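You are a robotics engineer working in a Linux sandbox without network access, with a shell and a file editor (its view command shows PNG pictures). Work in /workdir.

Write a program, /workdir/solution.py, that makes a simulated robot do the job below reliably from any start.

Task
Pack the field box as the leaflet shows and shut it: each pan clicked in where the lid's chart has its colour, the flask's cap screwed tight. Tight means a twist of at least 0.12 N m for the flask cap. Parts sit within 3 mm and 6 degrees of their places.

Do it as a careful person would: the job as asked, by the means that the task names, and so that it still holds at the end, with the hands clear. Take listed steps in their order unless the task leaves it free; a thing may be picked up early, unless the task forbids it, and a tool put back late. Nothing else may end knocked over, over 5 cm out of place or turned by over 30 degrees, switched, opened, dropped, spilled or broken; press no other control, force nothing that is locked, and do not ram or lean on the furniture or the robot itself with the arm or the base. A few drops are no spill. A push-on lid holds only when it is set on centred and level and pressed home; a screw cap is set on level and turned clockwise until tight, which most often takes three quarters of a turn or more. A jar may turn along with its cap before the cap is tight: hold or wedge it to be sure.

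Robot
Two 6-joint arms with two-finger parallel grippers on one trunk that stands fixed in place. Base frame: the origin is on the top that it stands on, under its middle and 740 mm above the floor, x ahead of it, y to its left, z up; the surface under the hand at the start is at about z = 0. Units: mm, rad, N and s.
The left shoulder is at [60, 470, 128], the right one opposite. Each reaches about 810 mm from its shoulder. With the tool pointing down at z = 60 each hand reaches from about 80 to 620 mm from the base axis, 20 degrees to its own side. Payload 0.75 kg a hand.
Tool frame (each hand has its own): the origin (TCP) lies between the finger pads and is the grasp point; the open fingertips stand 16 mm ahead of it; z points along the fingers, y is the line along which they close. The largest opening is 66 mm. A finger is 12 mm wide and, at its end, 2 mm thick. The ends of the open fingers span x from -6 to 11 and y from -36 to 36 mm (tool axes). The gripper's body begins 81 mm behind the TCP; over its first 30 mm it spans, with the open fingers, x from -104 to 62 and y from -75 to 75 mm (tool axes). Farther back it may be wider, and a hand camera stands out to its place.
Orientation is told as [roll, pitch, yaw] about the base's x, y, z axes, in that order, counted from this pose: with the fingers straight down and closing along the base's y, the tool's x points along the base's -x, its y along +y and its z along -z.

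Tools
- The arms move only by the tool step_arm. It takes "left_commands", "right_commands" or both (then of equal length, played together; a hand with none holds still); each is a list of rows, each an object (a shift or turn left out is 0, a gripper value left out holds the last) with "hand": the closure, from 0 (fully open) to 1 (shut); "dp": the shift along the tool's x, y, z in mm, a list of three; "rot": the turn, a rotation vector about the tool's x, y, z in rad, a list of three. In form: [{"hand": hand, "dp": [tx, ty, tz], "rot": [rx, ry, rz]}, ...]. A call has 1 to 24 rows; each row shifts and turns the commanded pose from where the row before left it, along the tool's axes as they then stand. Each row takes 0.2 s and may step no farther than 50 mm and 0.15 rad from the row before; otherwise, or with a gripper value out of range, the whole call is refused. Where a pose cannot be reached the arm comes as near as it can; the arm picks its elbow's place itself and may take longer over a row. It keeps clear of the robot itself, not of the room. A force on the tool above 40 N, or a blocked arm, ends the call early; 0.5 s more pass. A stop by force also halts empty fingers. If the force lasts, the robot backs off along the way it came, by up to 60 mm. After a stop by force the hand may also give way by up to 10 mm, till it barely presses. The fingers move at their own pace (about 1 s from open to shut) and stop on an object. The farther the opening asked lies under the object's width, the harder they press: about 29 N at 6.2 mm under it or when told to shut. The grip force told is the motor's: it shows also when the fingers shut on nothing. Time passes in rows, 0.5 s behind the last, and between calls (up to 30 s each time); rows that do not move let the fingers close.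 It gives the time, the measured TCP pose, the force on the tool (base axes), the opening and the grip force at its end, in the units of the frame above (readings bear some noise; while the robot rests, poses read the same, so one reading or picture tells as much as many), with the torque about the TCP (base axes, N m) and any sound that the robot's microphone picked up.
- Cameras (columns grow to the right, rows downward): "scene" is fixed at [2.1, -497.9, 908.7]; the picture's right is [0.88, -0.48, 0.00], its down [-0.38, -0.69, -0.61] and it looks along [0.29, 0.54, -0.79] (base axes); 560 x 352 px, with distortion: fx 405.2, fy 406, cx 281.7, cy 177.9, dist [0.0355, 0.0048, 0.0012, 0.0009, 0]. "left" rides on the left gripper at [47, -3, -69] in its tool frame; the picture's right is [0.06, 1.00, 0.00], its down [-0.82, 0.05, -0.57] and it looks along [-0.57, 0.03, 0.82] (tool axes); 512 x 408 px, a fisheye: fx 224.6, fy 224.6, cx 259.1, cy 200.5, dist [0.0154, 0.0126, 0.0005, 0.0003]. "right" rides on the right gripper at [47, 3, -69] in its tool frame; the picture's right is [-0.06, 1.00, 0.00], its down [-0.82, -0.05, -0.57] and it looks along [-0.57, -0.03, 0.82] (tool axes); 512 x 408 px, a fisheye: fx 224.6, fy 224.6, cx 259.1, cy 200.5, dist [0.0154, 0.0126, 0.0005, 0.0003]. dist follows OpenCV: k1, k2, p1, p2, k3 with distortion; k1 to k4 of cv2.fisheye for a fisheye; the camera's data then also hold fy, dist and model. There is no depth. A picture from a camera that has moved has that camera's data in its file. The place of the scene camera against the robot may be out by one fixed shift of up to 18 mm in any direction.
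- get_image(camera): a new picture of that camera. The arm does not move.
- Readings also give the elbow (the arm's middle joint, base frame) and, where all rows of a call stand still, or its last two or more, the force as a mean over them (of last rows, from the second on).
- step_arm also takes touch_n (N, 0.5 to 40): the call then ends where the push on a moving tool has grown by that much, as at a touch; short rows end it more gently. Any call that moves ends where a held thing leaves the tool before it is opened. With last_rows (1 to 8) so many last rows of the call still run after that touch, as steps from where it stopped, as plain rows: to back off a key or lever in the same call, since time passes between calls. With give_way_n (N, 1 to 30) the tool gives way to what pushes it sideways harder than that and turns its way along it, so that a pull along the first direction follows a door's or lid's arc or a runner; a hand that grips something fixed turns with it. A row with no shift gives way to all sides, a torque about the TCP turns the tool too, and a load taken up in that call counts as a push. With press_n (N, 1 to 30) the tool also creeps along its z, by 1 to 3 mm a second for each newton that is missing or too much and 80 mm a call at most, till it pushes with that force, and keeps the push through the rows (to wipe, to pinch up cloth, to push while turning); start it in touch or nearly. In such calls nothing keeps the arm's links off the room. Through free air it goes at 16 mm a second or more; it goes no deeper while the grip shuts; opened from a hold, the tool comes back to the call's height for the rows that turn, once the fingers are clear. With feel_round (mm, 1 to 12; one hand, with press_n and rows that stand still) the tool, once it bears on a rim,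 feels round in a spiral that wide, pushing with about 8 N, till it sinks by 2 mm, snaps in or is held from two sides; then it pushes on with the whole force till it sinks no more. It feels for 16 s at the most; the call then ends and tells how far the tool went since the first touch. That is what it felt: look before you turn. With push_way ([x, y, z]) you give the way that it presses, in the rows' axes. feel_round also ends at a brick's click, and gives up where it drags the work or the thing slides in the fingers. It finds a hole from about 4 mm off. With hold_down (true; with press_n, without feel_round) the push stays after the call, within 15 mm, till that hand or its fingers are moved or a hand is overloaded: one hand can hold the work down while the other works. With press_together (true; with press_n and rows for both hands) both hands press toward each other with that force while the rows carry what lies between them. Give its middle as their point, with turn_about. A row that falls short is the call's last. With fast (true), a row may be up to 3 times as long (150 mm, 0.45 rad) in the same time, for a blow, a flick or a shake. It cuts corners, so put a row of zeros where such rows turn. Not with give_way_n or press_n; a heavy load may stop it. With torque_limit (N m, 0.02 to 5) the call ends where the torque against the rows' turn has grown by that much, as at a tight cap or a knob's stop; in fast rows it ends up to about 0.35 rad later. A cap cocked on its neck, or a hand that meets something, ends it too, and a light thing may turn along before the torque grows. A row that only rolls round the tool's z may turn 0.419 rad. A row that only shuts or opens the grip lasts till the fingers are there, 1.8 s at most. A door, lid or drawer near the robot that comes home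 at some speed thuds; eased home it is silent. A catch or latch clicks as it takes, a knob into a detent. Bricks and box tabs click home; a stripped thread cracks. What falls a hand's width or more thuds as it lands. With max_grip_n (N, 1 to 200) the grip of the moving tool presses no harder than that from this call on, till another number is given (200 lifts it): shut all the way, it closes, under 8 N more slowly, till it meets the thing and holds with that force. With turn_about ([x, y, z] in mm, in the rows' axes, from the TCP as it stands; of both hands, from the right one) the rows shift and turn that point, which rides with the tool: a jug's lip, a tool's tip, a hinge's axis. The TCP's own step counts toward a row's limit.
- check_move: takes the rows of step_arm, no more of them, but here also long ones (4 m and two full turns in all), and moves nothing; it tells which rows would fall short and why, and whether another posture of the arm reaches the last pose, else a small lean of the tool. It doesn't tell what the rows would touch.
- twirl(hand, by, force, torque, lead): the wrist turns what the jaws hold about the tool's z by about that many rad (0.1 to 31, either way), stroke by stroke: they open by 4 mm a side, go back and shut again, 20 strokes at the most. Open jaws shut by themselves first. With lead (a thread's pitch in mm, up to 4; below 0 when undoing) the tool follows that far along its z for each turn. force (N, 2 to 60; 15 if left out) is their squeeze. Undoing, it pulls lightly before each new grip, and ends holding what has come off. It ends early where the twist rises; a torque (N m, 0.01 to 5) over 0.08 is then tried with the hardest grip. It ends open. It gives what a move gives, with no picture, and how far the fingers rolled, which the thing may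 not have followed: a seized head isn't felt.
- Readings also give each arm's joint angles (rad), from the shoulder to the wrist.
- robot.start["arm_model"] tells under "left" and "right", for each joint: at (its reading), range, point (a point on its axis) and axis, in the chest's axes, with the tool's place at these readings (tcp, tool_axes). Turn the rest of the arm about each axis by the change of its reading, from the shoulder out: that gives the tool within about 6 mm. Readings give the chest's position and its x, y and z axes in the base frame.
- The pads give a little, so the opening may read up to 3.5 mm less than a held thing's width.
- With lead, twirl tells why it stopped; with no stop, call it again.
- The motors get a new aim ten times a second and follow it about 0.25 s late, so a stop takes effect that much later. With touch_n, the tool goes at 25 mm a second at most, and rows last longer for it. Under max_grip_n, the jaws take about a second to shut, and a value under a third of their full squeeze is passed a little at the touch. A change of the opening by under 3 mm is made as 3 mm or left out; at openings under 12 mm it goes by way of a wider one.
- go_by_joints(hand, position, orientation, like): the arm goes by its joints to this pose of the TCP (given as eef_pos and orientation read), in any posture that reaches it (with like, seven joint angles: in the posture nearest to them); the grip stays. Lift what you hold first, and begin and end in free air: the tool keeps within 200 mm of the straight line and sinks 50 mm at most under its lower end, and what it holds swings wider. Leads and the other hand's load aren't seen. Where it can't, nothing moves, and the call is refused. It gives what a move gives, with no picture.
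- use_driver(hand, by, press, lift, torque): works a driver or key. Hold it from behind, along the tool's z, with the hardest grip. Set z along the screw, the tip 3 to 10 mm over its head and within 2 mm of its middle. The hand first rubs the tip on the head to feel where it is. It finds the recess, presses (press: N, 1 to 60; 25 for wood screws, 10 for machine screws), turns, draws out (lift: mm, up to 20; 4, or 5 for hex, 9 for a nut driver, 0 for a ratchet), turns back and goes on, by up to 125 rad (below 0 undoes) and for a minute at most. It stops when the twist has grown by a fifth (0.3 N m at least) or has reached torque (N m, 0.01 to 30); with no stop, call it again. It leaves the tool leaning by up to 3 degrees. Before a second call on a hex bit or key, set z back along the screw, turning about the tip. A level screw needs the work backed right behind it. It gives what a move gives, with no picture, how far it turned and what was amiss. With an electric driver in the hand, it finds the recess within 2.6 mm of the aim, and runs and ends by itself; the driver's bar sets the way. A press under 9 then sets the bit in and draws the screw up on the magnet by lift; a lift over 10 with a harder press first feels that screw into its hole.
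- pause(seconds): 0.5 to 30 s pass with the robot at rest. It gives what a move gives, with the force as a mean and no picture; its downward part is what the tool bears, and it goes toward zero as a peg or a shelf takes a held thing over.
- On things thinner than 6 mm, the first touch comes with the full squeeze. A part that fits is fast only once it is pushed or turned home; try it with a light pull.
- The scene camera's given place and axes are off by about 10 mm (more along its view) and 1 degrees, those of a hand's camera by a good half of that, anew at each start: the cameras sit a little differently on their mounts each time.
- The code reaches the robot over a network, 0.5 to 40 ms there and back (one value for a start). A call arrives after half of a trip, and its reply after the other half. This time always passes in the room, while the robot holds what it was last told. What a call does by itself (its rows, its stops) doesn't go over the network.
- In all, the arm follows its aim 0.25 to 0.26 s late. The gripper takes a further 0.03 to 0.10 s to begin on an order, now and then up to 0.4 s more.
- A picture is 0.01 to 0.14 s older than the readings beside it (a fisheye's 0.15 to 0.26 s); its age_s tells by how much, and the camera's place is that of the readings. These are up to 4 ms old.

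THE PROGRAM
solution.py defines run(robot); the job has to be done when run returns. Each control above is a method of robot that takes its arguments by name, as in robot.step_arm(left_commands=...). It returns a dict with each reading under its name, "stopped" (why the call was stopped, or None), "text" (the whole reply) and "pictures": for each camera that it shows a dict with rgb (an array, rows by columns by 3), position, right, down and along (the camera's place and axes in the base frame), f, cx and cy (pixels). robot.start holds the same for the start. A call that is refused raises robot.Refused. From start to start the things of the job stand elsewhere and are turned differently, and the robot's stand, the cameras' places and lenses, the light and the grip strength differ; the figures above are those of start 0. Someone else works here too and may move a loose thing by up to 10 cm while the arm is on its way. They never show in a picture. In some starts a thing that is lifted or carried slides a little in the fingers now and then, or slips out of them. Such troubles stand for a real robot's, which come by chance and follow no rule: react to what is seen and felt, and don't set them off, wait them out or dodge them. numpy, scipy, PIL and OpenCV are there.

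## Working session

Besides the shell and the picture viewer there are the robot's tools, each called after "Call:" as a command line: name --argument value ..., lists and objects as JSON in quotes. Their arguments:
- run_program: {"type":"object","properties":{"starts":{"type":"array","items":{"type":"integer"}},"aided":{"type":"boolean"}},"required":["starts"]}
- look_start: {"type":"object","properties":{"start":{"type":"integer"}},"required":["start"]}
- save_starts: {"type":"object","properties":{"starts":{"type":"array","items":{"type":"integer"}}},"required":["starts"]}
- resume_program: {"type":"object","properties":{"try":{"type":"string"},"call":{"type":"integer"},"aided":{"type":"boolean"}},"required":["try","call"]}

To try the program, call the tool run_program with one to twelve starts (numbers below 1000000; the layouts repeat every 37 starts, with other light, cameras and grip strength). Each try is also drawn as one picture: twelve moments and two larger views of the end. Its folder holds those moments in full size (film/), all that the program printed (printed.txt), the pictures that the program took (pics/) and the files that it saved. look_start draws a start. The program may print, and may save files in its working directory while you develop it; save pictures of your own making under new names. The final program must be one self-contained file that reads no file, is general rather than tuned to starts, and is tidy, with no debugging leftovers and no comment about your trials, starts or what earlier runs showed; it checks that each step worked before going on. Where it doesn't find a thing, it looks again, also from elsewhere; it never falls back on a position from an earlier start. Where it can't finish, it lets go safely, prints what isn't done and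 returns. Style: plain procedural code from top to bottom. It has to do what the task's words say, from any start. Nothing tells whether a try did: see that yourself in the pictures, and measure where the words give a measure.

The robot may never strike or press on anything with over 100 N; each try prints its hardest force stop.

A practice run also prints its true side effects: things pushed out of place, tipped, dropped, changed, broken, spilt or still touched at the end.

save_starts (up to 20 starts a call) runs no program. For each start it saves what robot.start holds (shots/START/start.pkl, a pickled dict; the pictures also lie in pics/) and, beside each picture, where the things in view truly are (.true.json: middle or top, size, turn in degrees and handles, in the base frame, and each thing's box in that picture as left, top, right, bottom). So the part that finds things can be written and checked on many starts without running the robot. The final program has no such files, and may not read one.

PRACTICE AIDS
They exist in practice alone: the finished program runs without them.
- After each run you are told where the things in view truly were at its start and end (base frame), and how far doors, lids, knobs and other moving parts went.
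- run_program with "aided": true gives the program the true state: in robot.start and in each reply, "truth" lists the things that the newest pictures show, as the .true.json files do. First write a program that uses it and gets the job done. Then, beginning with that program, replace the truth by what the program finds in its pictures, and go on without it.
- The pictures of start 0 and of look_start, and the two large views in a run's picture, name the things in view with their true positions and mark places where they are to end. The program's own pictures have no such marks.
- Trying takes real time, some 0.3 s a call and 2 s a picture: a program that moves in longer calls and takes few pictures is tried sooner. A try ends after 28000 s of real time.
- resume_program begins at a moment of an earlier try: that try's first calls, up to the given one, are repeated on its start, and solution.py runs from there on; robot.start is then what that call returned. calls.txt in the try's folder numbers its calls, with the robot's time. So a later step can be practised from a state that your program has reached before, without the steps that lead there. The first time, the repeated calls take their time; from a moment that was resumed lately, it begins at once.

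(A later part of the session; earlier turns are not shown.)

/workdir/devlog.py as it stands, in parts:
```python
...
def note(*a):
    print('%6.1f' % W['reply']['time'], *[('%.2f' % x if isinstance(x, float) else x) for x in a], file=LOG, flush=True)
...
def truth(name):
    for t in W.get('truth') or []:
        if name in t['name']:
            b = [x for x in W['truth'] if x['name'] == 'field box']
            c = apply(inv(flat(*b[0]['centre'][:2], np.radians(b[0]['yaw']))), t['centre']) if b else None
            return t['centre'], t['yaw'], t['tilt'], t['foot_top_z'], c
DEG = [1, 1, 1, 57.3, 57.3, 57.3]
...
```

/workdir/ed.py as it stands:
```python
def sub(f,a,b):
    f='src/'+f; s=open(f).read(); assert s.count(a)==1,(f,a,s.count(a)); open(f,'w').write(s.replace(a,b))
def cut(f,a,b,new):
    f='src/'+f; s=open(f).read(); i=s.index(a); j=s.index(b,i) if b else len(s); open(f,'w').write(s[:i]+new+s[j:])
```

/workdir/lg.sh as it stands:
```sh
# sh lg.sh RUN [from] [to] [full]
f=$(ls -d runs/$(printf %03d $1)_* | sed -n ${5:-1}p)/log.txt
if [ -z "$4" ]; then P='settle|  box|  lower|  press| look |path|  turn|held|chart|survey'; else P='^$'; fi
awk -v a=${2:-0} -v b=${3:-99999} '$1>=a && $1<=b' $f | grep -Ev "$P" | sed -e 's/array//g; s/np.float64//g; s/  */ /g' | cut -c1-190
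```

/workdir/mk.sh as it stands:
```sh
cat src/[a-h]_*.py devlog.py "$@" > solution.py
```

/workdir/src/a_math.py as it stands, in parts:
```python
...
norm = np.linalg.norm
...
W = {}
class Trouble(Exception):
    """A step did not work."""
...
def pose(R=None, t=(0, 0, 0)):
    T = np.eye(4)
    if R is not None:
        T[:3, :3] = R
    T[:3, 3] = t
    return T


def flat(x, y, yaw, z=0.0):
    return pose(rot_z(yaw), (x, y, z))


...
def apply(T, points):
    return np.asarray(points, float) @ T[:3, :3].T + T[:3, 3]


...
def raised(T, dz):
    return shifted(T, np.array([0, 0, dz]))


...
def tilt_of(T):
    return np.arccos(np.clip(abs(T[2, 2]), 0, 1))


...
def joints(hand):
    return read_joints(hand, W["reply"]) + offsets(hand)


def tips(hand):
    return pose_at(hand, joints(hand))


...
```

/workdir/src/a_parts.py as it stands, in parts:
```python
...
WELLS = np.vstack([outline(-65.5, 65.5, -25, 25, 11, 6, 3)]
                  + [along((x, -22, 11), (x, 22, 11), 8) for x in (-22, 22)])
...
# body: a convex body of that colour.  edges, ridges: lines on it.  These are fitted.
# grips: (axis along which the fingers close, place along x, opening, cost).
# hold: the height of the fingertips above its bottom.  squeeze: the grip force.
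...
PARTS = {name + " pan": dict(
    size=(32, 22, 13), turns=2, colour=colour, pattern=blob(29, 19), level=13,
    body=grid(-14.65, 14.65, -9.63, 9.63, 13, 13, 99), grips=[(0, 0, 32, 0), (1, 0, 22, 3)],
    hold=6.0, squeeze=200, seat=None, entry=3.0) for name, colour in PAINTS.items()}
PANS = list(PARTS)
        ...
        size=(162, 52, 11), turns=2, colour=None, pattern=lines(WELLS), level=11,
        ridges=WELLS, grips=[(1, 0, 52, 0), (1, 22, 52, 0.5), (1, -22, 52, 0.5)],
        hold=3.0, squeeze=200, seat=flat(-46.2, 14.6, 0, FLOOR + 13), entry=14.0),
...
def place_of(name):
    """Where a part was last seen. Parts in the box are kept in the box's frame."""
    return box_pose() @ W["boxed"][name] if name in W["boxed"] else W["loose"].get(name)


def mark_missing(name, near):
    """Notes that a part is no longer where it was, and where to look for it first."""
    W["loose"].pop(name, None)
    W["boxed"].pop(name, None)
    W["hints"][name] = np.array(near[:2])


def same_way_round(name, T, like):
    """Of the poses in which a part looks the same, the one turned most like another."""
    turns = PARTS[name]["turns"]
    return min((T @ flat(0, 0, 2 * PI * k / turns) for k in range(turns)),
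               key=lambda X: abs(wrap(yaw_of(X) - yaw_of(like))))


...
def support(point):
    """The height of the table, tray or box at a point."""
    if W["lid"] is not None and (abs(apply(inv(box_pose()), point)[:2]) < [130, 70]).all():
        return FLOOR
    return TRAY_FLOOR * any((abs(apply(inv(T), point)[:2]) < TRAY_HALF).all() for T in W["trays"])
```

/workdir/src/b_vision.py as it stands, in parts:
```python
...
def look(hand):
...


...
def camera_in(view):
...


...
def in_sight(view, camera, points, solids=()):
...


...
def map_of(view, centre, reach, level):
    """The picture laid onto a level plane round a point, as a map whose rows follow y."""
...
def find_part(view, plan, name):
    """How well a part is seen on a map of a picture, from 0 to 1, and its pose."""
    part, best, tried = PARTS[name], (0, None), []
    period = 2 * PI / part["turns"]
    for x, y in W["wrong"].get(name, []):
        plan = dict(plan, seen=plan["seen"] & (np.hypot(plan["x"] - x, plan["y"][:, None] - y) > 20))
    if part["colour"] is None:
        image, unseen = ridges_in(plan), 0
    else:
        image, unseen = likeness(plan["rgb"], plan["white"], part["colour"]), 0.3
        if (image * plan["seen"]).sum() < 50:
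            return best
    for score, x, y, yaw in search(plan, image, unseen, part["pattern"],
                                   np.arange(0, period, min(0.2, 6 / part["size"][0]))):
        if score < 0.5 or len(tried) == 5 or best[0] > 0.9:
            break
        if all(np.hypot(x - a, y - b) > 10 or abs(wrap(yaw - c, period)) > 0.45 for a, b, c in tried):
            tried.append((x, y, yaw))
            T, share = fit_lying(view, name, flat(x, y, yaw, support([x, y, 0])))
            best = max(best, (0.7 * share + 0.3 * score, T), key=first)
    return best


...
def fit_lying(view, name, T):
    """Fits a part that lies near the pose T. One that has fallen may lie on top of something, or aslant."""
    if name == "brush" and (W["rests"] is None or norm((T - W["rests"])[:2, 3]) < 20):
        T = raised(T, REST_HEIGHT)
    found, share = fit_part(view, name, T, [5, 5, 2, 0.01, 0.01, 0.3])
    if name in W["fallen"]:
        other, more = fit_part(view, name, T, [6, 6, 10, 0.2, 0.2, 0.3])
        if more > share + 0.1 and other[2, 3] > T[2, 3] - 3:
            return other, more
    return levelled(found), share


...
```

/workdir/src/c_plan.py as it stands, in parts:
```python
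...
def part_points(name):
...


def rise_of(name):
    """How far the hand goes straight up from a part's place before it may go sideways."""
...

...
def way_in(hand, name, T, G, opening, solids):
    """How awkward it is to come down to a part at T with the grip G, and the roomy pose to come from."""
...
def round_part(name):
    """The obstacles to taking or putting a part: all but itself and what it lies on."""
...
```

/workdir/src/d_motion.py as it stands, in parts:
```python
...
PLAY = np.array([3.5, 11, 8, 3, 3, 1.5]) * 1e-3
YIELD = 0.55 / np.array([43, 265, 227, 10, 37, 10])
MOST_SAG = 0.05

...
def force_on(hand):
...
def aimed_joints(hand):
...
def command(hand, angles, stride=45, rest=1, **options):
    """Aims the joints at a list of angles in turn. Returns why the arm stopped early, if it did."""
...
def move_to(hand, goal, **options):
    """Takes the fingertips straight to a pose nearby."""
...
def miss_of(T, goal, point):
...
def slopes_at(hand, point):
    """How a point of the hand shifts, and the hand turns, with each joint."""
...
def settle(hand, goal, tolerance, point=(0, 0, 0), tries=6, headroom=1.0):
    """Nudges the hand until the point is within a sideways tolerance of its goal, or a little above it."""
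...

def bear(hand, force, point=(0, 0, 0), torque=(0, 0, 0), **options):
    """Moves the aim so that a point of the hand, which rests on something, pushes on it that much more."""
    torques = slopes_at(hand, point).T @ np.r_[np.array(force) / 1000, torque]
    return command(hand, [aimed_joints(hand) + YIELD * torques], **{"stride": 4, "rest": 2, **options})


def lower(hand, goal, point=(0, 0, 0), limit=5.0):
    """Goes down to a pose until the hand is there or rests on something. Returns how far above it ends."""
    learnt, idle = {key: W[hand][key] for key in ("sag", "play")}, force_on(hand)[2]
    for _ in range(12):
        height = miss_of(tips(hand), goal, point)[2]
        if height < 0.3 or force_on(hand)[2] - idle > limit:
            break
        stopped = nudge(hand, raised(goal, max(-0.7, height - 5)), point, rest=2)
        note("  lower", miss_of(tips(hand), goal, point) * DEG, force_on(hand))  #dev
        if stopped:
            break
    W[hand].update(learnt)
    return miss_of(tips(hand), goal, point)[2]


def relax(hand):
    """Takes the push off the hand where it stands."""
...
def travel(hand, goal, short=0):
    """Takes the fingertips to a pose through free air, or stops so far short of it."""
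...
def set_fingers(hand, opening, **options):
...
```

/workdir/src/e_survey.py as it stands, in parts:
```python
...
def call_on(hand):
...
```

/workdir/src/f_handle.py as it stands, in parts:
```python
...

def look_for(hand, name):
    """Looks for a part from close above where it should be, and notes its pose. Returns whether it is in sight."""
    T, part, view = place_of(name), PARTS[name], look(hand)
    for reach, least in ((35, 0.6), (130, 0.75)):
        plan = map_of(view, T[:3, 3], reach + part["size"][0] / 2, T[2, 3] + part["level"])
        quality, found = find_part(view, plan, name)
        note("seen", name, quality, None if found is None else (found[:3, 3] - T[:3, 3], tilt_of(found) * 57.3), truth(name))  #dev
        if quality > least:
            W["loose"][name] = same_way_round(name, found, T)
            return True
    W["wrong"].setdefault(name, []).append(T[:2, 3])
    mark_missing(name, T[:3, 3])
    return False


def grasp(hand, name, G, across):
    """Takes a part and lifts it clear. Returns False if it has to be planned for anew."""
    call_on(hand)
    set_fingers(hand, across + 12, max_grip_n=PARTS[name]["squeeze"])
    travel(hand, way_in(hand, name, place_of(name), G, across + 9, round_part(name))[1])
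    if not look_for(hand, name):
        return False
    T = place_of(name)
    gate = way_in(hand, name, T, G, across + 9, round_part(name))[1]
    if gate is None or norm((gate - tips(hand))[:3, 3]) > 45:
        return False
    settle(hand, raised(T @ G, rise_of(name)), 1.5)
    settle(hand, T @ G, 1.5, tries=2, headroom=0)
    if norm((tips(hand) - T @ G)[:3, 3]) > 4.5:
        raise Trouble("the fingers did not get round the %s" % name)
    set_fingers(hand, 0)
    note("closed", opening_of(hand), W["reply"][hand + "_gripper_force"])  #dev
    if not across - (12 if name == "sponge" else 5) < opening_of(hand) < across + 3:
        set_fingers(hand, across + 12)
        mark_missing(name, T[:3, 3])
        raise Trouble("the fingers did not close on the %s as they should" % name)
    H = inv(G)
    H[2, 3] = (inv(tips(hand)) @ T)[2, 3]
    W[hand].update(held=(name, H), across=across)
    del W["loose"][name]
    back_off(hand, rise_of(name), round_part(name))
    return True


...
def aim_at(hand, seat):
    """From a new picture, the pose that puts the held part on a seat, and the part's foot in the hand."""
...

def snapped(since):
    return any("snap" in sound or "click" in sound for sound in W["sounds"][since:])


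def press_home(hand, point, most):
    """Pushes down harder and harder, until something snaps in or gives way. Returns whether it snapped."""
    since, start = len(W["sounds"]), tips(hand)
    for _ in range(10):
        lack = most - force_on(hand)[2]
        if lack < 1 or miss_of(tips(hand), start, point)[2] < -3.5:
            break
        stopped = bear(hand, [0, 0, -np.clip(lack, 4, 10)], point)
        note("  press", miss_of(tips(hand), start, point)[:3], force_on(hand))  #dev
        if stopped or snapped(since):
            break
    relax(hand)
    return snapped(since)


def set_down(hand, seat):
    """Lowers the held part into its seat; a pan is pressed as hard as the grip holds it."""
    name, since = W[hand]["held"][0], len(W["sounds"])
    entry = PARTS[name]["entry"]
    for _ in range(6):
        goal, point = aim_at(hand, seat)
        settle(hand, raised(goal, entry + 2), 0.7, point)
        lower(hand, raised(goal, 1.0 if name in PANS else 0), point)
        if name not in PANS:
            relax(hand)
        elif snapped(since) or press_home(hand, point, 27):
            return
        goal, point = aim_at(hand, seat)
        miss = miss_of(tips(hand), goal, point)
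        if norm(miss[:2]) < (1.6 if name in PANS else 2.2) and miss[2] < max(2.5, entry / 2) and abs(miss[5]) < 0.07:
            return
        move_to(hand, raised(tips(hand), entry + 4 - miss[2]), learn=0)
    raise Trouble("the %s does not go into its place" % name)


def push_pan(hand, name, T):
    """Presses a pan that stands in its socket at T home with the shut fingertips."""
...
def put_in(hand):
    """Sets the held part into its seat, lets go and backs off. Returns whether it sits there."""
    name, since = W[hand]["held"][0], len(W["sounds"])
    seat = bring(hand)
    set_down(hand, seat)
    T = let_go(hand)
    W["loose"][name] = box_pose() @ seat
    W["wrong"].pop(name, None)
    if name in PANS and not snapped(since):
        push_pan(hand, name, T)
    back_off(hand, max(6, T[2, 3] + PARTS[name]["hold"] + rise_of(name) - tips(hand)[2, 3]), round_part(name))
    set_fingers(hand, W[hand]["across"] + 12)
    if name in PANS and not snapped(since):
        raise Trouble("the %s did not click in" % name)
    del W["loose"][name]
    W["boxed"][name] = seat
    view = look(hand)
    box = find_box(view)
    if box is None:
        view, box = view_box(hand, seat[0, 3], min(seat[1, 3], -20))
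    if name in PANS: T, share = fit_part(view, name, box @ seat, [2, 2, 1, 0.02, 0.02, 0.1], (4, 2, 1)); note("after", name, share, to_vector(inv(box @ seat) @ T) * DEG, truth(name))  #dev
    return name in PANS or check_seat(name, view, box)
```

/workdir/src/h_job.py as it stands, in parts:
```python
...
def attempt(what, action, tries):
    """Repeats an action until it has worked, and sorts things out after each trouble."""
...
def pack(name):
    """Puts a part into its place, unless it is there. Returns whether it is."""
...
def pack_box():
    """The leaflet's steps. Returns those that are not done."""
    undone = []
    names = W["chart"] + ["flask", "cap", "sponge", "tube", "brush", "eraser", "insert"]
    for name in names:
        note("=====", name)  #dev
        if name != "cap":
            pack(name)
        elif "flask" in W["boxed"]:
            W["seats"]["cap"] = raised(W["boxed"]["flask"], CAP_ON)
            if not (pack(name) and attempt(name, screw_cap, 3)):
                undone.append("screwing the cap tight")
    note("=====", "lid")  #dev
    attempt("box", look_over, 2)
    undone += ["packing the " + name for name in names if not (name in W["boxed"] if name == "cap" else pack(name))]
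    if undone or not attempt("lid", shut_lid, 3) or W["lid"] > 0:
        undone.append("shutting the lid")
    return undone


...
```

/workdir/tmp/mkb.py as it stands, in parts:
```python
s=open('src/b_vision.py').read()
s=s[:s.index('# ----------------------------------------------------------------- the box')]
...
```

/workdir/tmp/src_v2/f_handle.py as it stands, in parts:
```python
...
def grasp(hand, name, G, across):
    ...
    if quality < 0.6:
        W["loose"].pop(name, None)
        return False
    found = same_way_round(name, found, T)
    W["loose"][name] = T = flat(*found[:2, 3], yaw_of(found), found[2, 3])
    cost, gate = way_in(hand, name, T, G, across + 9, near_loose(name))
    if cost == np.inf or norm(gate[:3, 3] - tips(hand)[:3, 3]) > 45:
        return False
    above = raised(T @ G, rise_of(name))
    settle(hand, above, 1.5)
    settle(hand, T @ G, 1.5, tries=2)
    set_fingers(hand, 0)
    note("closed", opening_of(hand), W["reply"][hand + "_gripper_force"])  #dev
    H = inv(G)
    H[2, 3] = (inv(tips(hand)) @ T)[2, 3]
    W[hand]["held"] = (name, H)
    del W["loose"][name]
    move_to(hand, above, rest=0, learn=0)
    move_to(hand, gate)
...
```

```bash
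cd /workdir && grep -n "bear(\|look_for(" src/*.py && cat > tmp/e.py <<'E'
from ed import *
sub('d_motion.py','''YIELD = 0.55 / np.array([43, 265, 227, 10, 37, 10])
MOST_SAG = 0.05''','''YIELD = np.array([13, 2.1, 2.4, 25, 15, 25]) * 1e-3
MOST_SAG = 0.07''')
cut('d_motion.py','def bear(','def lower(','''def bear(hand, force, point, stance):
    """Moves the aim so that a point of the hand, which rests on something, pushes down that much more.

    The joints that would twist the hand are steered back to the angles of `stance`.
    """
    torques = -slopes_at(hand, point)[2] * force / 1000
    drift = (joints(hand) - stance) * [1, 0, 0, 1, 0, 1]
    return command(hand, [aimed_joints(hand) + YIELD * torques - 0.8 * drift], stride=4, rest=2)


''')
cut('f_handle.py','def snapped(','def set_down(','''def snapped(since):
    """Whether something has snapped in since so many sounds were heard, and has not popped out again."""
    sounds = [sound for sound in W["sounds"][since:] if any(word in sound for word in ("snap", "click", "pop"))]
    return bool(sounds) and sounds[-1].rfind("pop") < max(sounds[-1].rfind("snap"), sounds[-1].rfind("click"))


def press_home(hand, point, most):
    """Pushes down harder and harder, until something snaps in or gives way. Returns whether it snapped."""
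    since, start, stance = len(W["sounds"]), tips(hand), joints(hand)
    for _ in range(10):
        lack = most - force_on(hand)[2]
        if lack < 1 or miss_of(tips(hand), start, point)[2] < -3.5:
            break
        stopped = bear(hand, np.clip(lack, 4, 10), point, stance)
        note("  press", miss_of(tips(hand), start, point) * DEG, force_on(hand))  #dev
        if stopped or snapped(since):
            break
    relax(hand)
    return snapped(since)


''')
cut('f_handle.py','def look_for(','    T = place_of(name)\n    gate','''def look_for(view, name):
    """Looks for a part in a picture from close above it, and notes its pose. Returns whether it is seen."""
    T, part = place_of(name), PARTS[name]
    for reach, least in ((35, 0.6), (130, 0.75)):
        plan = map_of(view, T[:3, 3], reach + part["size"][0] / 2, T[2, 3] + part["level"])
        quality, found = find_part(view, plan, name)
        note("seen", name, quality, None if found is None else (found[:3, 3] - T[:3, 3], tilt_of(found) * 57.3), truth(name))  #dev
        if quality > least:
            W["loose"][name] = same_way_round(name, found, T)
            return True
    return False


def close_in(hand, name, G):
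    """Measures a part's pose anew from the hand that is to take it, once more if a finger hides it."""
    T, view = place_of(name), look(hand)
    if look_for(view, name):
        return
    if in_sight(view, camera_in(view), apply(T, part_points(name))).mean() < 0.7:
        move_to(hand, raised(T @ G, rise_of(name) + 3))
        if look_for(look(hand), name):
            return
    W["wrong"].setdefault(name, []).append(T[:2, 3])
    mark_missing(name, T[:3, 3])
    raise Trouble("the %s is not where it was" % name)


def grasp(hand, name, G, across):
    """Takes a part and lifts it clear. Returns False if it has to be planned for anew."""
    call_on(hand)
    set_fingers(hand, across + 12, max_grip_n=PARTS[name]["squeeze"])
    travel(hand, way_in(hand, name, place_of(name), G, across + 9, round_part(name))[1])
    close_in(hand, name, G)
''')
sub('f_handle.py','''    if gate is None or norm((gate - tips(hand))[:3, 3]) > 45:
        return False''','''    above = raised(T @ G, rise_of(name))
    if gate is None or min(norm((P - tips(hand))[:3, 3]) for P in (gate, above)) > 45:
        return False''')
sub('f_handle.py','''    settle(hand, raised(T @ G, rise_of(name)), 1.5)
    settle(hand, T @ G''','''    settle(hand, above, 1.5)
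    settle(hand, T @ G''')
sub('f_handle.py','''    if name in PANS and not snapped(since):
        push_pan(hand, name, T)
''','''    if name in PANS and not snapped(since):
        push_pan(hand, name, T)
''')
sub('b_vision.py','''    for x, y in W["wrong"].get(name, []):''','''    for x, y in W["wrong"].get(name, [])[1:]:''')
sub('b_vision.py','''            T, share = fit_lying(view, name, flat(x, y, yaw, support([x, y, 0])))
            best = max(best, (0.7 * share + 0.3 * score, T), key=first)''','''            for shift in [(0, 0)] + part.get("repeats", []):
                T, share = fit_lying(view, name, flat(x, y, yaw, support([x, y, 0])) @ flat(*shift, 0))
                best = max(best, (0.7 * share + 0.3 * score, T), key=first)''')
sub('b_vision.py','''[5, 5, 2, 0.01, 0.01, 0.3])''','''[5, 5, 0.5 if camera_in(view)[2, 3] > 200 else 2, 0.01, 0.01, 0.3])''')
sub('a_parts.py','''        ridges=WELLS, grips=''','''        ridges=WELLS, repeats=[(44, 0), (-44, 0), (0, 7), (0, -7)],
        grips=''')
sub('a_parts.py','''# grips: (axis''','''# repeats: shifts by which these lines nearly meet themselves.
# grips: (axis''')
sub('h_job.py','''    attempt("box", look_over, 2)
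    undone += ["packing the " + name for name in names if not (name in W["boxed"] if name == "cap" else pack(name))]
''','''    packed = list(W["boxed"])
    attempt("box", look_over, 2)
    undone += ["packing the " + name for name in names if not (name in packed and pack(name))]
''')
E
python3 tmp/e.py && sh mk.sh && python3 -c "import solution" && sh lg.sh 33 1300 | head -150
```

```text
src/d_motion.py:130:def bear(hand, force, point=(0, 0, 0), torque=(0, 0, 0), **options):
src/f_handle.py:5:def look_for(hand, name):
src/f_handle.py:25:    if not look_for(hand, name):
src/f_handle.py:167:        stopped = bear(hand, [0, 0, -np.clip(lack, 4, 10)], point)
1311.7 seen flask 0.92 (([-0.61, -1.98, 4.47]), (0.0)) ([360.0, -196.0, 18.0], -85.0, 0, [4.0, 31.0], ([ 26.52, -260.85, 18. ]))
1316.6 closed 40.60 30.90
1326.6 hover [-0.02 -0.25 10.56 -0.26 -0.24 -0.2 ] [-2.78 -0.05 7.93] ([334.0, 116.0, 30.0], -71.0, 1, [16.0, 44.0], ([103.52, 42.62, 30. ]))
1330.1 hover [ 0.13 0.14 6.28 -0.48 -0.08 0.07] [-2.69 -0.08 7.83] ([335.0, 117.0, 25.0], -71.0, 1, [11.0, 39.0], ([104.79, 43.24, 25. ]))
1331.3 hover [ 0.28 -0.18 7.01 -0.5 -0.15 0.06] [-2.7 -0.09 7.83] ([335.0, 116.0, 26.0], -71.0, 1, [12.0, 40.0], ([104.46, 42.3 , 26. ]))
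1335.7 hover [ 1.25 0.56 7.16 -0.37 -0.62 -0.05] [-2.75 -0.05 7.71] ([336.0, 117.0, 26.0], -71.0, 1, [12.0, 40.0], ([105.73, 42.92, 26. ]))
1336.8 hover [ 1.67 0.45 7.62 -0.17 -0.42 -0.03] [-2.71 -0.11 7.75] ([336.0, 117.0, 26.0], -71.0, 1, [12.0, 40.0], ([105.73, 42.92, 26. ]))
1343.0 hover [ 0.96 0.39 6.87 -0.38 -0.78 0.25] [-2.73 -0.11 7.74] ([335.0, 117.0, 25.0], -71.0, 2, [11.0, 40.0], ([104.79, 43.24, 25. ]))
1344.2 hover [ 0.82 -1.25 7.42 -0.67 -0.5 0.24] [-2.74 -0.04 7.76] ([336.0, 116.0, 26.0], -71.0, 1, [12.0, 40.0], ([105.41, 41.97, 26. ]))
1354.4 hover [ 0.33 0.35 6.22 -0.07 -0.25 0.18] [-2.7 -0.1 7.8] ([335.0, 117.0, 25.0], -71.0, 1, [11.0, 39.0], ([104.46, 42.3 , 25. ]))
1355.7 hover [ 0.29 -0.23 8.9 -0.32 -0.36 0.15] [-2.75 -0.07 7.76] ([335.0, 116.0, 28.0], -71.0, 1, [14.0, 42.0], ([104.14, 41.35, 28. ]))
1359.2 hover [ 0.73 0.41 6.9 -0.33 -0.25 0.08] [-2.7 -0.09 7.76] ([336.0, 117.0, 26.0], -71.0, 1, [12.0, 40.0], ([105.41, 41.97, 26. ]))
1360.4 hover [ 1.65 1.39 13.32 -0.29 -0.23 -0.1 ] [-2.7 -0.06 7.79] ([336.0, 118.0, 32.0], -71.0, 1, [18.0, 46.0], ([105.73, 42.92, 32. ]))
1371.0 hover [-0.01 -0.32 1.19 0.38 -0.07 0.19] [-2.72 -0.07 7.67] ([335.0, 116.0, 20.0], -71.0, 0, [7.0, 34.0], ([104.14, 41.35, 20. ]))
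1375.3 after flask 0.94 [-0.2 0.58 0.23 2.53 0.4 0.16] ([335.0, 116.0, 19.0], -71.0, 0, [5.0, 32.0], ([104.14, 41.35, 19. ]))
1375.3 ===== cap
1375.3 plan cap 3.20 3.20 ('right', 41) [-1.64 -2.85 3.67 -2.54 -1.47 -0.45] None
1410.4 seen cap 0.99 (([ 3.28, -0.3 , 1.73]), (0.0)) None
1414.9 closed 35.50 31.20
1428.9 hover [ 0.28 -0.64 7.89 -0.97 0.84 -0.27] [-1.36 -2.36 4.06] None
1439.1 hover [ 1.31 0.88 5.33 -0.02 0.68 -0.42] [-1.32 -2.41 4.03] None
1440.2 hover [ 2.11 1.68 11.57 0.4 0.26 -0.68] [-1.28 -2.53 3.93] None
1447.9 hover [ 0.86 0.12 1.74 0.04 0.53 -0.69] [-1.37 -2.34 4.01] None
1451.9 after cap 0.92 [ 0.4 -0.17 1.59 -0.01 0.18 0.05] None
1451.9 strokes ((4.786084389919714), 'left', (0.0)) [300. 290. 280. 270. 260. 250. 240. 230. 220. 210. 200. 190. 180.]
1463.2 cap 0.91 [-0.14 0.63 2.08 -0.03 -0.12 -0. ] [250.57 43.55 0.33] ([335.0, 117.0, 19.0], -71.0, 0, [5.0, 32.0], ([104.46, 42.3 , 19. ]))
1465.6 cap 0.80 [-0.13 0.21 1.31 -0.05 -0.1 -0. ] [250.27 43.44 0.33] ([335.0, 117.0, 19.0], -71.0, 0, [5.0, 32.0], ([104.46, 42.3 , 19. ]))
1468.7 closed 35.50
1492.7 cap 0.89 [-0.34 -0.14 1.13 -0.31 0.11 -0. ] [250.3 43.36 0.33] ([335.0, 116.0, 19.0], -73.0, 0, [5.0, 32.0], ([104.14, 41.35, 19. ]))
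1494.4 closed 35.80
1518.4 cap 0.86 [-0.1 -0.03 1.13 -0.22 0.09 -0. ] [250.32 43.27 0.33] ([335.0, 116.0, 19.0], -72.0, 0, [5.0, 32.0], ([104.46, 42.3 , 19. ]))
1521.0 closed 35.20
1544.9 cap 0.86 [ 0.07 -0.46 1.45 -0.28 0. -0. ] [250.29 43.31 0.33] ([335.0, 116.0, 19.0], -73.0, 0, [5.0, 32.0], ([104.46, 42.3 , 19. ]))
1546.6 closed 35.50
1570.7 cap 0.74 [-0.21 0.16 1.76 -0.28 0.15 -0. ] [250.27 43.34 0.33] ([335.0, 116.0, 19.0], -73.0, 0, [5.0, 32.0], ([104.46, 42.3 , 19. ]))
1571.8 closed 35.80
1584.4 cap 0.50 [-0.04 -0.6 0.76 -0.04 -0.01 -0. ] [250.25 43.47 0.33] ([335.0, 116.0, 19.0], -73.0, 0, [5.0, 32.0], ([104.46, 42.3 , 19. ]))
1584.4 ===== sponge
1584.4 plan sponge 2.16 2.16 ('right', 16) [ 3.29 0. 9.17 -0. -2.79 -0. ] None
1600.1 seen sponge 0.96 (([0.23, 0.68, 4.35]), (0.0)) ([372.0, -346.0, 15.0], -80.0, 0, [4.0, 26.0], ([ -10.97, -406.58, 15. ]))
1605.2 closed 23.00 5.10
1617.8 hover [-0.42 0.38 6.64 -0.1 -0.2 -0.22] [ 2.97 -0.04 6.12] ([353.0, 64.0, 23.0], 20.0, 1, [11.0, 34.0], ([104.55, -12.73, 23. ]))
1622.4 hover [-0.43 0.07 0.31 -0.14 -0.71 0.37] [ 2.92 -0.17 6.2 ] ([353.0, 65.0, 17.0], 20.0, 2, [5.0, 28.0], ([104.88, -11.79, 17. ]))
1626.4 after sponge 0.97 [-0.43 -0.09 -0.07 -0. 0.19 1.54] ([353.0, 65.0, 16.0], 20.0, 0, [5.0, 27.0], ([104.88, -11.79, 16. ]))
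1626.4 ===== tube
1626.4 plan tube 6.40 6.40 ('left', 65) [ 8.55 0.16 7.46 2.87 -0.03 -0.25] None
1647.2 seen tube 0.93 (([ 2.51, 1.08, -0.42]), (0.0)) ([384.0, 227.0, 12.0], -87.0, 5, [3.0, 21.0], ([186.93, 131.29, 12. ]))
1653.1 closed 16.30 11.90
1668.1 hover [ 1.95 0.58 9.42 -0.37 -1.26 -0.36] [ 8.57 -0.37 5.25] ([294.0, 85.0, 22.0], 19.0, 3, [13.0, 31.0], ([55.6 , 26.33, 22. ]))
1679.4 hover [-1.12 0.1 0.47 1.04 -0.15 -0.14] [ 8.94 -0.56 5.43] ([296.0, 83.0, 13.0], 19.0, 2, [5.0, 21.0], ([56.84, 23.79, 13. ]))
1686.7 after tube 0.93 [-1.77 -0.96 -0.55 1.38 0.13 -1.02] ([297.0, 84.0, 13.0], 18.0, 5, [4.0, 22.0], ([58.11, 24.41, 13. ]))
1686.7 ===== brush
1686.7 plan brush 0.23 0.23 ('right', 0) [3.5 0. 1.5 0. 3.14 0. ] None
1697.7 seen brush 0.94 (([0.36, 0.29, 2.59]), (0.0)) ([196.0, -285.0, 18.0], -85.0, 5, [12.0, 23.0], ([-157.52, -291.6 , 18. ]))
1703.3 closed 9.30 31.20
1713.2 hover [ 0.81 -0.34 8.5 0.03 0.46 0.05] [4.15 0.07 0.73] ([225.0, -21.0, 25.0], 19.0, 5, [18.0, 32.0], ([-44.15, -51.43, 25. ]))
1717.5 hover [ 0.39 -0.23 -1.26 -0.08 0.41 -0.15] [3.31 0.21 1.13] ([224.0, -22.0, 16.0], 19.0, 4, [10.0, 21.0], ([-45.42, -52.05, 16. ]))
1721.5 after brush 0.95 [ 0.7 -0.24 -2.2 0.44 0.43 -0.25] ([224.0, -22.0, 16.0], 19.0, 4, [10.0, 21.0], ([-45.42, -52.05, 16. ]))
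1721.5 ===== eraser
1721.5 plan eraser 0.12 0.12 ('left', 1) [-0. -3.5 7. 2.22 2.22 0. ] None
1730.5 seen eraser 0.96 (([ 1.88, -0.82, 0.43]), (0.0)) ([384.0, 282.0, 12.0], 0.0, 0, [4.0, 20.0], ([204.84, 183.3 , 12. ]))
1735.9 closed 38.40 14.40
1754.1 hover [-0.33 0.83 8.41 1.17 0.41 0.19] [-0.16 -2.6 4.99] ([347.0, 20.0, 22.0], 19.0, 1, [14.0, 31.0], ([ 84.55, -52.38, 22. ]))
1764.3 hover [-0.25 0.44 0.5 0.17 0.6 -0.24] [-0.51 -2.45 4.78] ([347.0, 19.0, 14.0], 19.0, 2, [5.0, 22.0], ([ 84.23, -53.33, 14. ]))
1768.1 after eraser 0.96 [-0.97 0.43 -0.52 -0.51 -0. -0.13] ([346.0, 19.0, 13.0], 19.0, 0, [5.0, 21.0], ([ 83.28, -53. , 13. ]))
1768.1 ===== insert
1768.1 plan insert 0.64 0.64 ('right', 1) [-3.5 0. 3. 3.14 -0. 0. ] None
1780.8 seen insert 0.50 (([ 6.77, -0.1 , -0.23]), (0.0)) ([271.0, -279.0, 10.0], -85.0, 0, [4.0, 15.0], ([ -84.65, -310.35, 10. ]))
1780.8 seen insert 0.50 (([ 6.77, -0.1 , -0.23]), (0.0)) ([271.0, -279.0, 10.0], -85.0, 0, [4.0, 15.0], ([ -84.65, -310.35, 10. ]))
1793.3 search insert 0.79 [ 269.47 -279.35 -0.38 0. 0. 94.84] ([271.0, -279.0, 10.0], -85.0, 0, [4.0, 15.0], ([ -84.65, -310.35, 10. ]))
1793.3 plan insert 0.64 0.64 ('right', 1) [-3.5 0. 3. 3.14 -0. 0. ] None
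1800.4 seen insert 0.84 (([0.1 , 2.17, 2.46]), (0.0)) ([271.0, -279.0, 10.0], -85.0, 0, [4.0, 15.0], ([ -84.65, -310.35, 10. ]))
1805.3 closed 51.20 30.40
1823.3 hover [-0.24 -0.33 17.36 0.73 -0.31 -0.07] [-1.58 -0.25 1.4 ] ([202.0, 42.0, 42.0], 19.0, 2, [35.0, 48.0], ([-45.38, 15.63, 42. ]))
1833.6 hover [ 0.12 -0.69 2.54 0.38 -0.18 -0.1 ] [-2.23 -0.19 1.85] ([202.0, 43.0, 27.0], 19.0, 1, [21.0, 34.0], ([-45.06, 16.57, 27. ]))
1837.7 after insert 0.94 [-0.1 -0.44 -0.43 -0.33 -0.31 -0.06] ([202.0, 42.0, 25.0], 19.0, 2, [18.0, 31.0], ([-45.38, 15.63, 25. ]))
1837.7 ===== lid
1847.4 after flask 0.60 [ 1.06 -0.14 0.14 -0.47 0.02 -2.13] ([335.0, 116.0, 19.0], -73.0, 0, [5.0, 32.0], ([104.46, 42.3 , 19. ]))
1847.4 after sponge 0.71 [-0.88 0.56 -1.25 2.01 0.05 0.32] ([353.0, 65.0, 16.0], 20.0, 0, [5.0, 27.0], ([104.88, -11.79, 16. ]))
1847.4 after tube 0.91 [-2.06 -1.1 0.28 0.36 0.58 -1.05] ([297.0, 84.0, 13.0], 18.0, 5, [4.0, 22.0], ([58.11, 24.41, 13. ]))
1847.4 after brush 0.96 [-0.76 -0.88 -1.28 0.03 -1.39 0.22] ([224.0, -22.0, 16.0], 19.0, 5, [10.0, 21.0], ([-45.42, -52.05, 16. ]))
1847.4 after eraser 0.77 [-0.16 -0.29 -1.14 -1.7 -0.01 -2.02] ([346.0, 19.0, 13.0], 19.0, 0, [5.0, 21.0], ([ 83.28, -53. , 13. ]))
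1847.4 after insert 0.84 [-0.77 -0.58 -0.92 -0.08 1.77 -0.03] ([202.0, 42.0, 25.0], 19.0, 2, [18.0, 31.0], ([-45.38, 15.63, 25. ]))
1861.1 search vermilion pan 0.99 [113.21 320.65 -0.35 0. 0. 119.1 ] ([114.0, 319.0, 7.0], 29.0, 0, [0.0, 13.0], ([-38.41, 306.19, 7. ]))
1861.1 plan vermilion pan inf inf () None inf
1861.1 TROUBLE vermilion pan no arm can take the vermilion pan to its place
1864.5 plan vermilion pan inf inf () None inf
1864.5 TROUBLE vermilion pan no arm can take the vermilion pan to its place
1867.3 plan vermilion pan inf inf () None inf
1867.3 TROUBLE vermilion pan no arm can take the vermilion pan to its place
1870.5 plan vermilion pan inf inf () None inf
1870.5 TROUBLE vermilion pan no arm can take the vermilion pan to its place
1873.5 plan vermilion pan inf inf () None inf
1873.5 TROUBLE vermilion pan no arm can take the vermilion pan to its place
1876.5 plan vermilion pan inf inf () None inf
1876.5 TROUBLE vermilion pan no arm can take the vermilion pan to its place
1879.5 plan vermilion pan inf inf () None inf
1879.5 TROUBLE vermilion pan no arm can take the vermilion pan to its place
1882.5 plan vermilion pan inf inf () None inf
1882.5 TROUBLE vermilion pan no arm can take the vermilion pan to its place
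1885.5 plan vermilion pan inf inf () None inf
1885.5 TROUBLE vermilion pan no arm can take the vermilion pan to its place
1888.6 plan vermilion pan inf inf () None inf
1888.6 TROUBLE vermilion pan no arm can take the vermilion pan to its place
```

```bash
cd /workdir && sh lg.sh 33 1322 1376 full | grep -Ev "held| box | look "
```

```text
1323.8 settle [ 1.7 -0.94 13.59 -0.26 0.2 -0.03] [-4.45 -9.24 0.52] [ 4.34 10.27 4.8 ]
1324.8 settle [ 2.43 0.47 2.58 0.35 -0.07 -0.23] [-3.02 -9.35 3.74] [ 5.23 10.21 6.81]
1325.7 settle [-0.31 -0.49 -2.93 -0.21 0.79 -0.22] [ -3.02 -12.18 5.88] [5.23 8.44 6.81]
1326.6 settle [-0.83 -0.36 0.23 -0.72 -0.7 -0.19] [ -3.72 -12.18 6.8 ] [4.8 8.44 6.81]
1326.6 hover [-0.02 -0.25 10.56 -0.26 -0.24 -0.2 ] [-2.78 -0.05 7.93] ([334.0, 116.0, 30.0], -71.0, 1, [16.0, 44.0], ([103.52, 42.62, 30. ]))
1326.6 settle [ 0.04 -0.22 2.06 -0.17 -0.31 -0.2 ] [ -3.72 -12.18 6.8 ] [4.8 8.44 6.81]
1328.0 lower [ 0.49 -0.28 6.38 -0.26 -0.35 -0.16] [-1.55 -5.94 0.11]
1329.2 lower [ 0.49 -0.04 5.87 -0.44 -0.4 -0.11] [ -4.72 -13.04 4.56]
1330.1 hover [ 0.13 0.14 6.28 -0.48 -0.08 0.07] [-2.69 -0.08 7.83] ([335.0, 117.0, 25.0], -71.0, 1, [11.0, 39.0], ([104.79, 43.24, 25. ]))
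1331.3 hover [ 0.28 -0.18 7.01 -0.5 -0.15 0.06] [-2.7 -0.09 7.83] ([335.0, 116.0, 26.0], -71.0, 1, [12.0, 40.0], ([104.46, 42.3 , 26. ]))
1331.3 settle [ 0.32 -0.07 -1.49 -0.43 -0.31 0.06] [ -3.72 -12.18 6.8 ] [4.8 8.44 6.81]
1332.5 settle [-0.25 0.3 1.67 -0.19 0.02 -0.34] [ -3.72 -13.14 11.44] [4.8 9.04 6.81]
1333.6 lower [ 0.64 1.18 6.89 -0.09 -0.08 0.08] [-1.04 -2.57 1.56]
1334.8 lower [ 0.76 1.18 6.9 -0.03 -0.12 -0.01] [-3.05 -8.17 4.31]
1335.7 hover [ 1.25 0.56 7.16 -0.37 -0.62 -0.05] [-2.75 -0.05 7.71] ([336.0, 117.0, 26.0], -71.0, 1, [12.0, 40.0], ([105.73, 42.92, 26. ]))
1336.8 hover [ 1.67 0.45 7.62 -0.17 -0.42 -0.03] [-2.71 -0.11 7.75] ([336.0, 117.0, 26.0], -71.0, 1, [12.0, 40.0], ([105.73, 42.92, 26. ]))
1336.8 settle [ 1.45 0.97 -0.88 -0.03 -0.45 -0.03] [ -3.72 -13.14 11.44] [4.8 9.04 6.81]
1338.0 settle [ 1.07 0.52 -1.69 0.06 -0.25 0. ] [ -3.72 -12.76 7.66] [4.8 8.8 6.81]
1338.9 settle [ 0.3 -1.24 -2.36 -0.44 0.2 -0.02] [ -3.72 -14.64 8.87] [4.8 9.98 6.81]
1339.8 settle [ 0.36 0.33 -1.64 -0.02 0.15 0.05] [ -3.72 -16.07 8.87] [ 4.8 10.87 6.81]
1340.9 settle [ 0.29 -0.16 0.15 -0.37 -0.81 0.04] [ -3.86 -16.07 7.6 ] [ 4.7 10.87 6.81]
1342.0 lower [ 0.76 0.73 6.87 -0.11 -0.85 0.06] [-0.49 1.85 6.14]
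1343.0 hover [ 0.96 0.39 6.87 -0.38 -0.78 0.25] [-2.73 -0.11 7.74] ([335.0, 117.0, 25.0], -71.0, 2, [11.0, 40.0], ([104.79, 43.24, 25. ]))
1344.2 hover [ 0.82 -1.25 7.42 -0.67 -0.5 0.24] [-2.74 -0.04 7.76] ([336.0, 116.0, 26.0], -71.0, 1, [12.0, 40.0], ([105.41, 41.97, 26. ]))
1344.2 settle [ 1.18 -0.92 -1.09 -0.47 -0.69 0.24] [ -3.86 -16.07 7.6 ] [ 4.7 10.87 6.81]
1345.4 settle [ 0.36 0.16 -2.51 -0.12 -0.34 0.39] [ -3.86 -16.87 5.82] [ 4.7 11.37 6.81]
1346.4 settle [ 0.32 -1.32 -2.44 -0.09 -0.02 -0.21] [ -3.86 -17.79 4.94] [ 4.7 11.95 6.81]
1347.3 settle [ 0.31 -1.32 -2.04 -0.09 -0.02 -0.21] [ -3.86 -19.23 4.94] [ 4.7 12.85 6.81]
1348.2 settle [ 0.21 -1.08 -1.54 -0.17 -0.05 0.14] [ -3.86 -20.07 4.94] [ 4.7 13.37 6.81]
1349.2 settle [ 1.08 1.52 0.35 0.57 -0.67 -0.07] [ -3.18 -20.07 4.94] [ 5.13 13.37 6.81]
1350.1 settle [-0.17 0.13 0.29 0.19 -0.24 0.03] [ -3.18 -19.23 4.94] [ 5.13 13.37 6.81]
1351.2 lower [ 0.01 0.43 6.81 0.22 -0.35 0.07] [-0.85 -3.95 0.62]
1352.3 lower [ 0.12 0.26 6.01 0.04 -0.41 0.07] [-3.11 -7.66 3.62]
1353.5 lower [ 0.15 0.43 6.03 -0.03 -0.67 0.14] [-3.96 -7.39 6.57]
1354.4 hover [ 0.33 0.35 6.22 -0.07 -0.25 0.18] [-2.7 -0.1 7.8] ([335.0, 117.0, 25.0], -71.0, 1, [11.0, 39.0], ([104.46, 42.3 , 25. ]))
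1355.7 hover [ 0.29 -0.23 8.9 -0.32 -0.36 0.15] [-2.75 -0.07 7.76] ([335.0, 116.0, 28.0], -71.0, 1, [14.0, 42.0], ([104.14, 41.35, 28. ]))
1355.7 settle [ 0.34 -0.12 0.4 -0.18 -0.45 0.15] [ -3.18 -19.23 4.94] [ 5.13 13.37 6.81]
1357.1 lower [-0.06 -0.13 6.48 -0.08 -0.17 -0.13] [-2.31 -7.63 0.01]
1358.2 lower [ 0.11 0.21 5.99 -0.27 -0.35 0.01] [ -4.77 -13.75 4.34]
1359.2 hover [ 0.73 0.41 6.9 -0.33 -0.25 0.08] [-2.7 -0.09 7.76] ([336.0, 117.0, 26.0], -71.0, 1, [12.0, 40.0], ([105.41, 41.97, 26. ]))
1360.4 hover [ 1.65 1.39 13.32 -0.29 -0.23 -0.1 ] [-2.7 -0.06 7.79] ([336.0, 118.0, 32.0], -71.0, 1, [18.0, 46.0], ([105.73, 42.92, 32. ]))
1360.4 settle [ 1.1 1.86 4.82 -0.2 -0.31 -0.1 ] [ -3.18 -19.23 4.94] [ 5.13 13.37 6.81]
1361.6 settle [ 3.07 -1.41 -1.79 -0.33 0.06 -0.53] [ -1.35 -23.75 11.73] [ 3.99 16.2 11.05]
1362.5 settle [-0.84 0.05 4. -0.31 0.01 -0.05] [ -2.14 -21.6 12.59] [ 3.5 14.85 11.05]
1363.4 settle [-0.58 1.5 0.01 -0.19 -0.02 0.11] [ -2.14 -22.07 13.7 ] [ 3.5 14.56 11.05]
1364.5 settle [ 0.41 -0.09 1.23 -0.6 -0.33 0.04] [ -2.14 -22.07 13.7 ] [ 3.5 14.56 11.05]
1365.6 lower [ 0.26 1.71 8.64 -0.1 -0.29 0.1 ] [-0.2 -0.51 1.33]
1366.7 lower [ 0.08 0.95 6.02 -0.41 -0.15 -0.1 ] [-2.92 -9.1 2.48]
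1367.9 lower [ 0.07 0.5 5.5 0.25 -0.32 0.09] [1.59 9.15 2.16]
1369.0 lower [-0.09 0.74 1.51 0.43 -0.28 0.07] [-0.52 1.19 1.63]
1370.1 lower [-0.22 0.4 0.84 0.48 0.41 0.01] [-0.95 -1.14 3.94]
1371.0 hover [-0.01 -0.32 1.19 0.38 -0.07 0.19] [-2.72 -0.07 7.67] ([335.0, 116.0, 20.0], -71.0, 0, [7.0, 34.0], ([104.14, 41.35, 20. ]))
1375.3 after flask 0.94 [-0.2 0.58 0.23 2.53 0.4 0.16] ([335.0, 116.0, 19.0], -71.0, 0, [5.0, 32.0], ([104.14, 41.35, 19. ]))
1375.3 ===== cap
1375.3 plan cap 3.20 3.20 ('right', 41) [-1.64 -2.85 3.67 -2.54 -1.47 -0.45] None
```

```bash
cd /workdir && cat > tmp/e.py <<'E'
from ed import *
sub('f_handle.py','''    for _ in range(6):
        goal, point = aim_at(hand, seat)
        settle(hand, raised(goal, entry + 2), 0.7, point)''','''    for shift in ((0, 0), (0, 0), (0.6, 0.6), (-0.6, -0.6), (0.6, -0.6), (-0.6, 0.6), (0, 0)):
        goal, point = aim_at(hand, seat @ flat(*shift, 0))
        settle(hand, raised(goal, entry + 2), 0.7, point)''')
E
python3 tmp/e.py && sh mk.sh && python3 -c "import solution"
```

```text
(no output)
```

Call:
run_program --starts '[9]' --aided true

```text
start 9: the program ran to its end; ended at 1104 s after 766 calls; force stops 0; side effects: none; picture: runs/034_start9/film.png
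truly, at the start (base frame, mm): field box middle [221.0, 11.0, 16.0], turned 170.0 degrees; white gouache tube middle [391.0, 230.0, 12.0], turned -86.0 degrees; water flask middle [350.0, -195.0, 18.0], turned -95.0 degrees; pocket sponge middle [337.0, -344.0, 15.0], turned -90.0 degrees; pink eraser middle [390.0, 285.0, 12.0], turned 1.0 degrees; pocket brush middle [173.0, -256.0, 18.0], turned -95.0 degrees; mixing insert middle [249.0, -262.0, 10.0], turned -95.0 degrees; lemon pan middle [223.0, 227.0, 11.0], turned -97.0 degrees; tangerine pan middle [306.0, 284.0, 11.0], turned -85.0 degrees; vermilion pan middle [123.0, 254.0, 7.0], turned 165.0 degrees; opera pan middle [390.0, 341.0, 11.0], turned -95.0 degrees; mauve pan middle [305.0, 396.0, 11.0], turned -83.0 degrees; azure pan middle [307.0, 228.0, 11.0], turned -88.0 degrees; lagoon pan middle [221.0, 395.0, 11.0], turned -93.0 degrees; leaf green pan middle [306.0, 340.0, 11.0], turned -81.0 degrees; earth brown pan middle [389.0, 397.0, 11.0], turned -86.0 degrees
truly, at the end (base frame, mm): field box middle [226.0, 10.0, 16.0], turned 170.0 degrees; white gouache tube middle [169.0, -6.0, 13.0], turned 175.0 degrees; water flask middle [116.0, -13.0, 19.0], turned -10.0 degrees; pocket sponge middle [127.0, 39.0, 16.0], turned -10.0 degrees; pink eraser middle [153.0, 78.0, 13.0], turned -10.0 degrees; pocket brush middle [278.0, 54.0, 15.0], turned 170.0 degrees; mixing insert middle [270.0, -12.0, 24.0], turned -10.0 degrees; lemon pan middle [318.0, -46.0, 12.0], turned 170.0 degrees; tangerine pan middle [292.0, -42.0, 12.0], turned 171.0 degrees; vermilion pan middle [265.0, -37.0, 12.0], turned 170.0 degrees; opera pan middle [238.0, -33.0, 12.0], turned 170.0 degrees; mauve pan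 middle [212.0, -28.0, 12.0], turned 170.0 degrees; azure pan middle [327.0, 3.0, 12.0], turned 171.0 degrees; lagoon pan middle [300.0, 7.0, 12.0], turned 170.0 degrees; leaf green pan middle [273.0, 12.0, 12.0], turned 171.0 degrees; earth brown pan middle [247.0, 17.0, 12.0], turned 171.0 degrees
brush: the fingers did not close on the brush as they should
The box is packed and shut.
```

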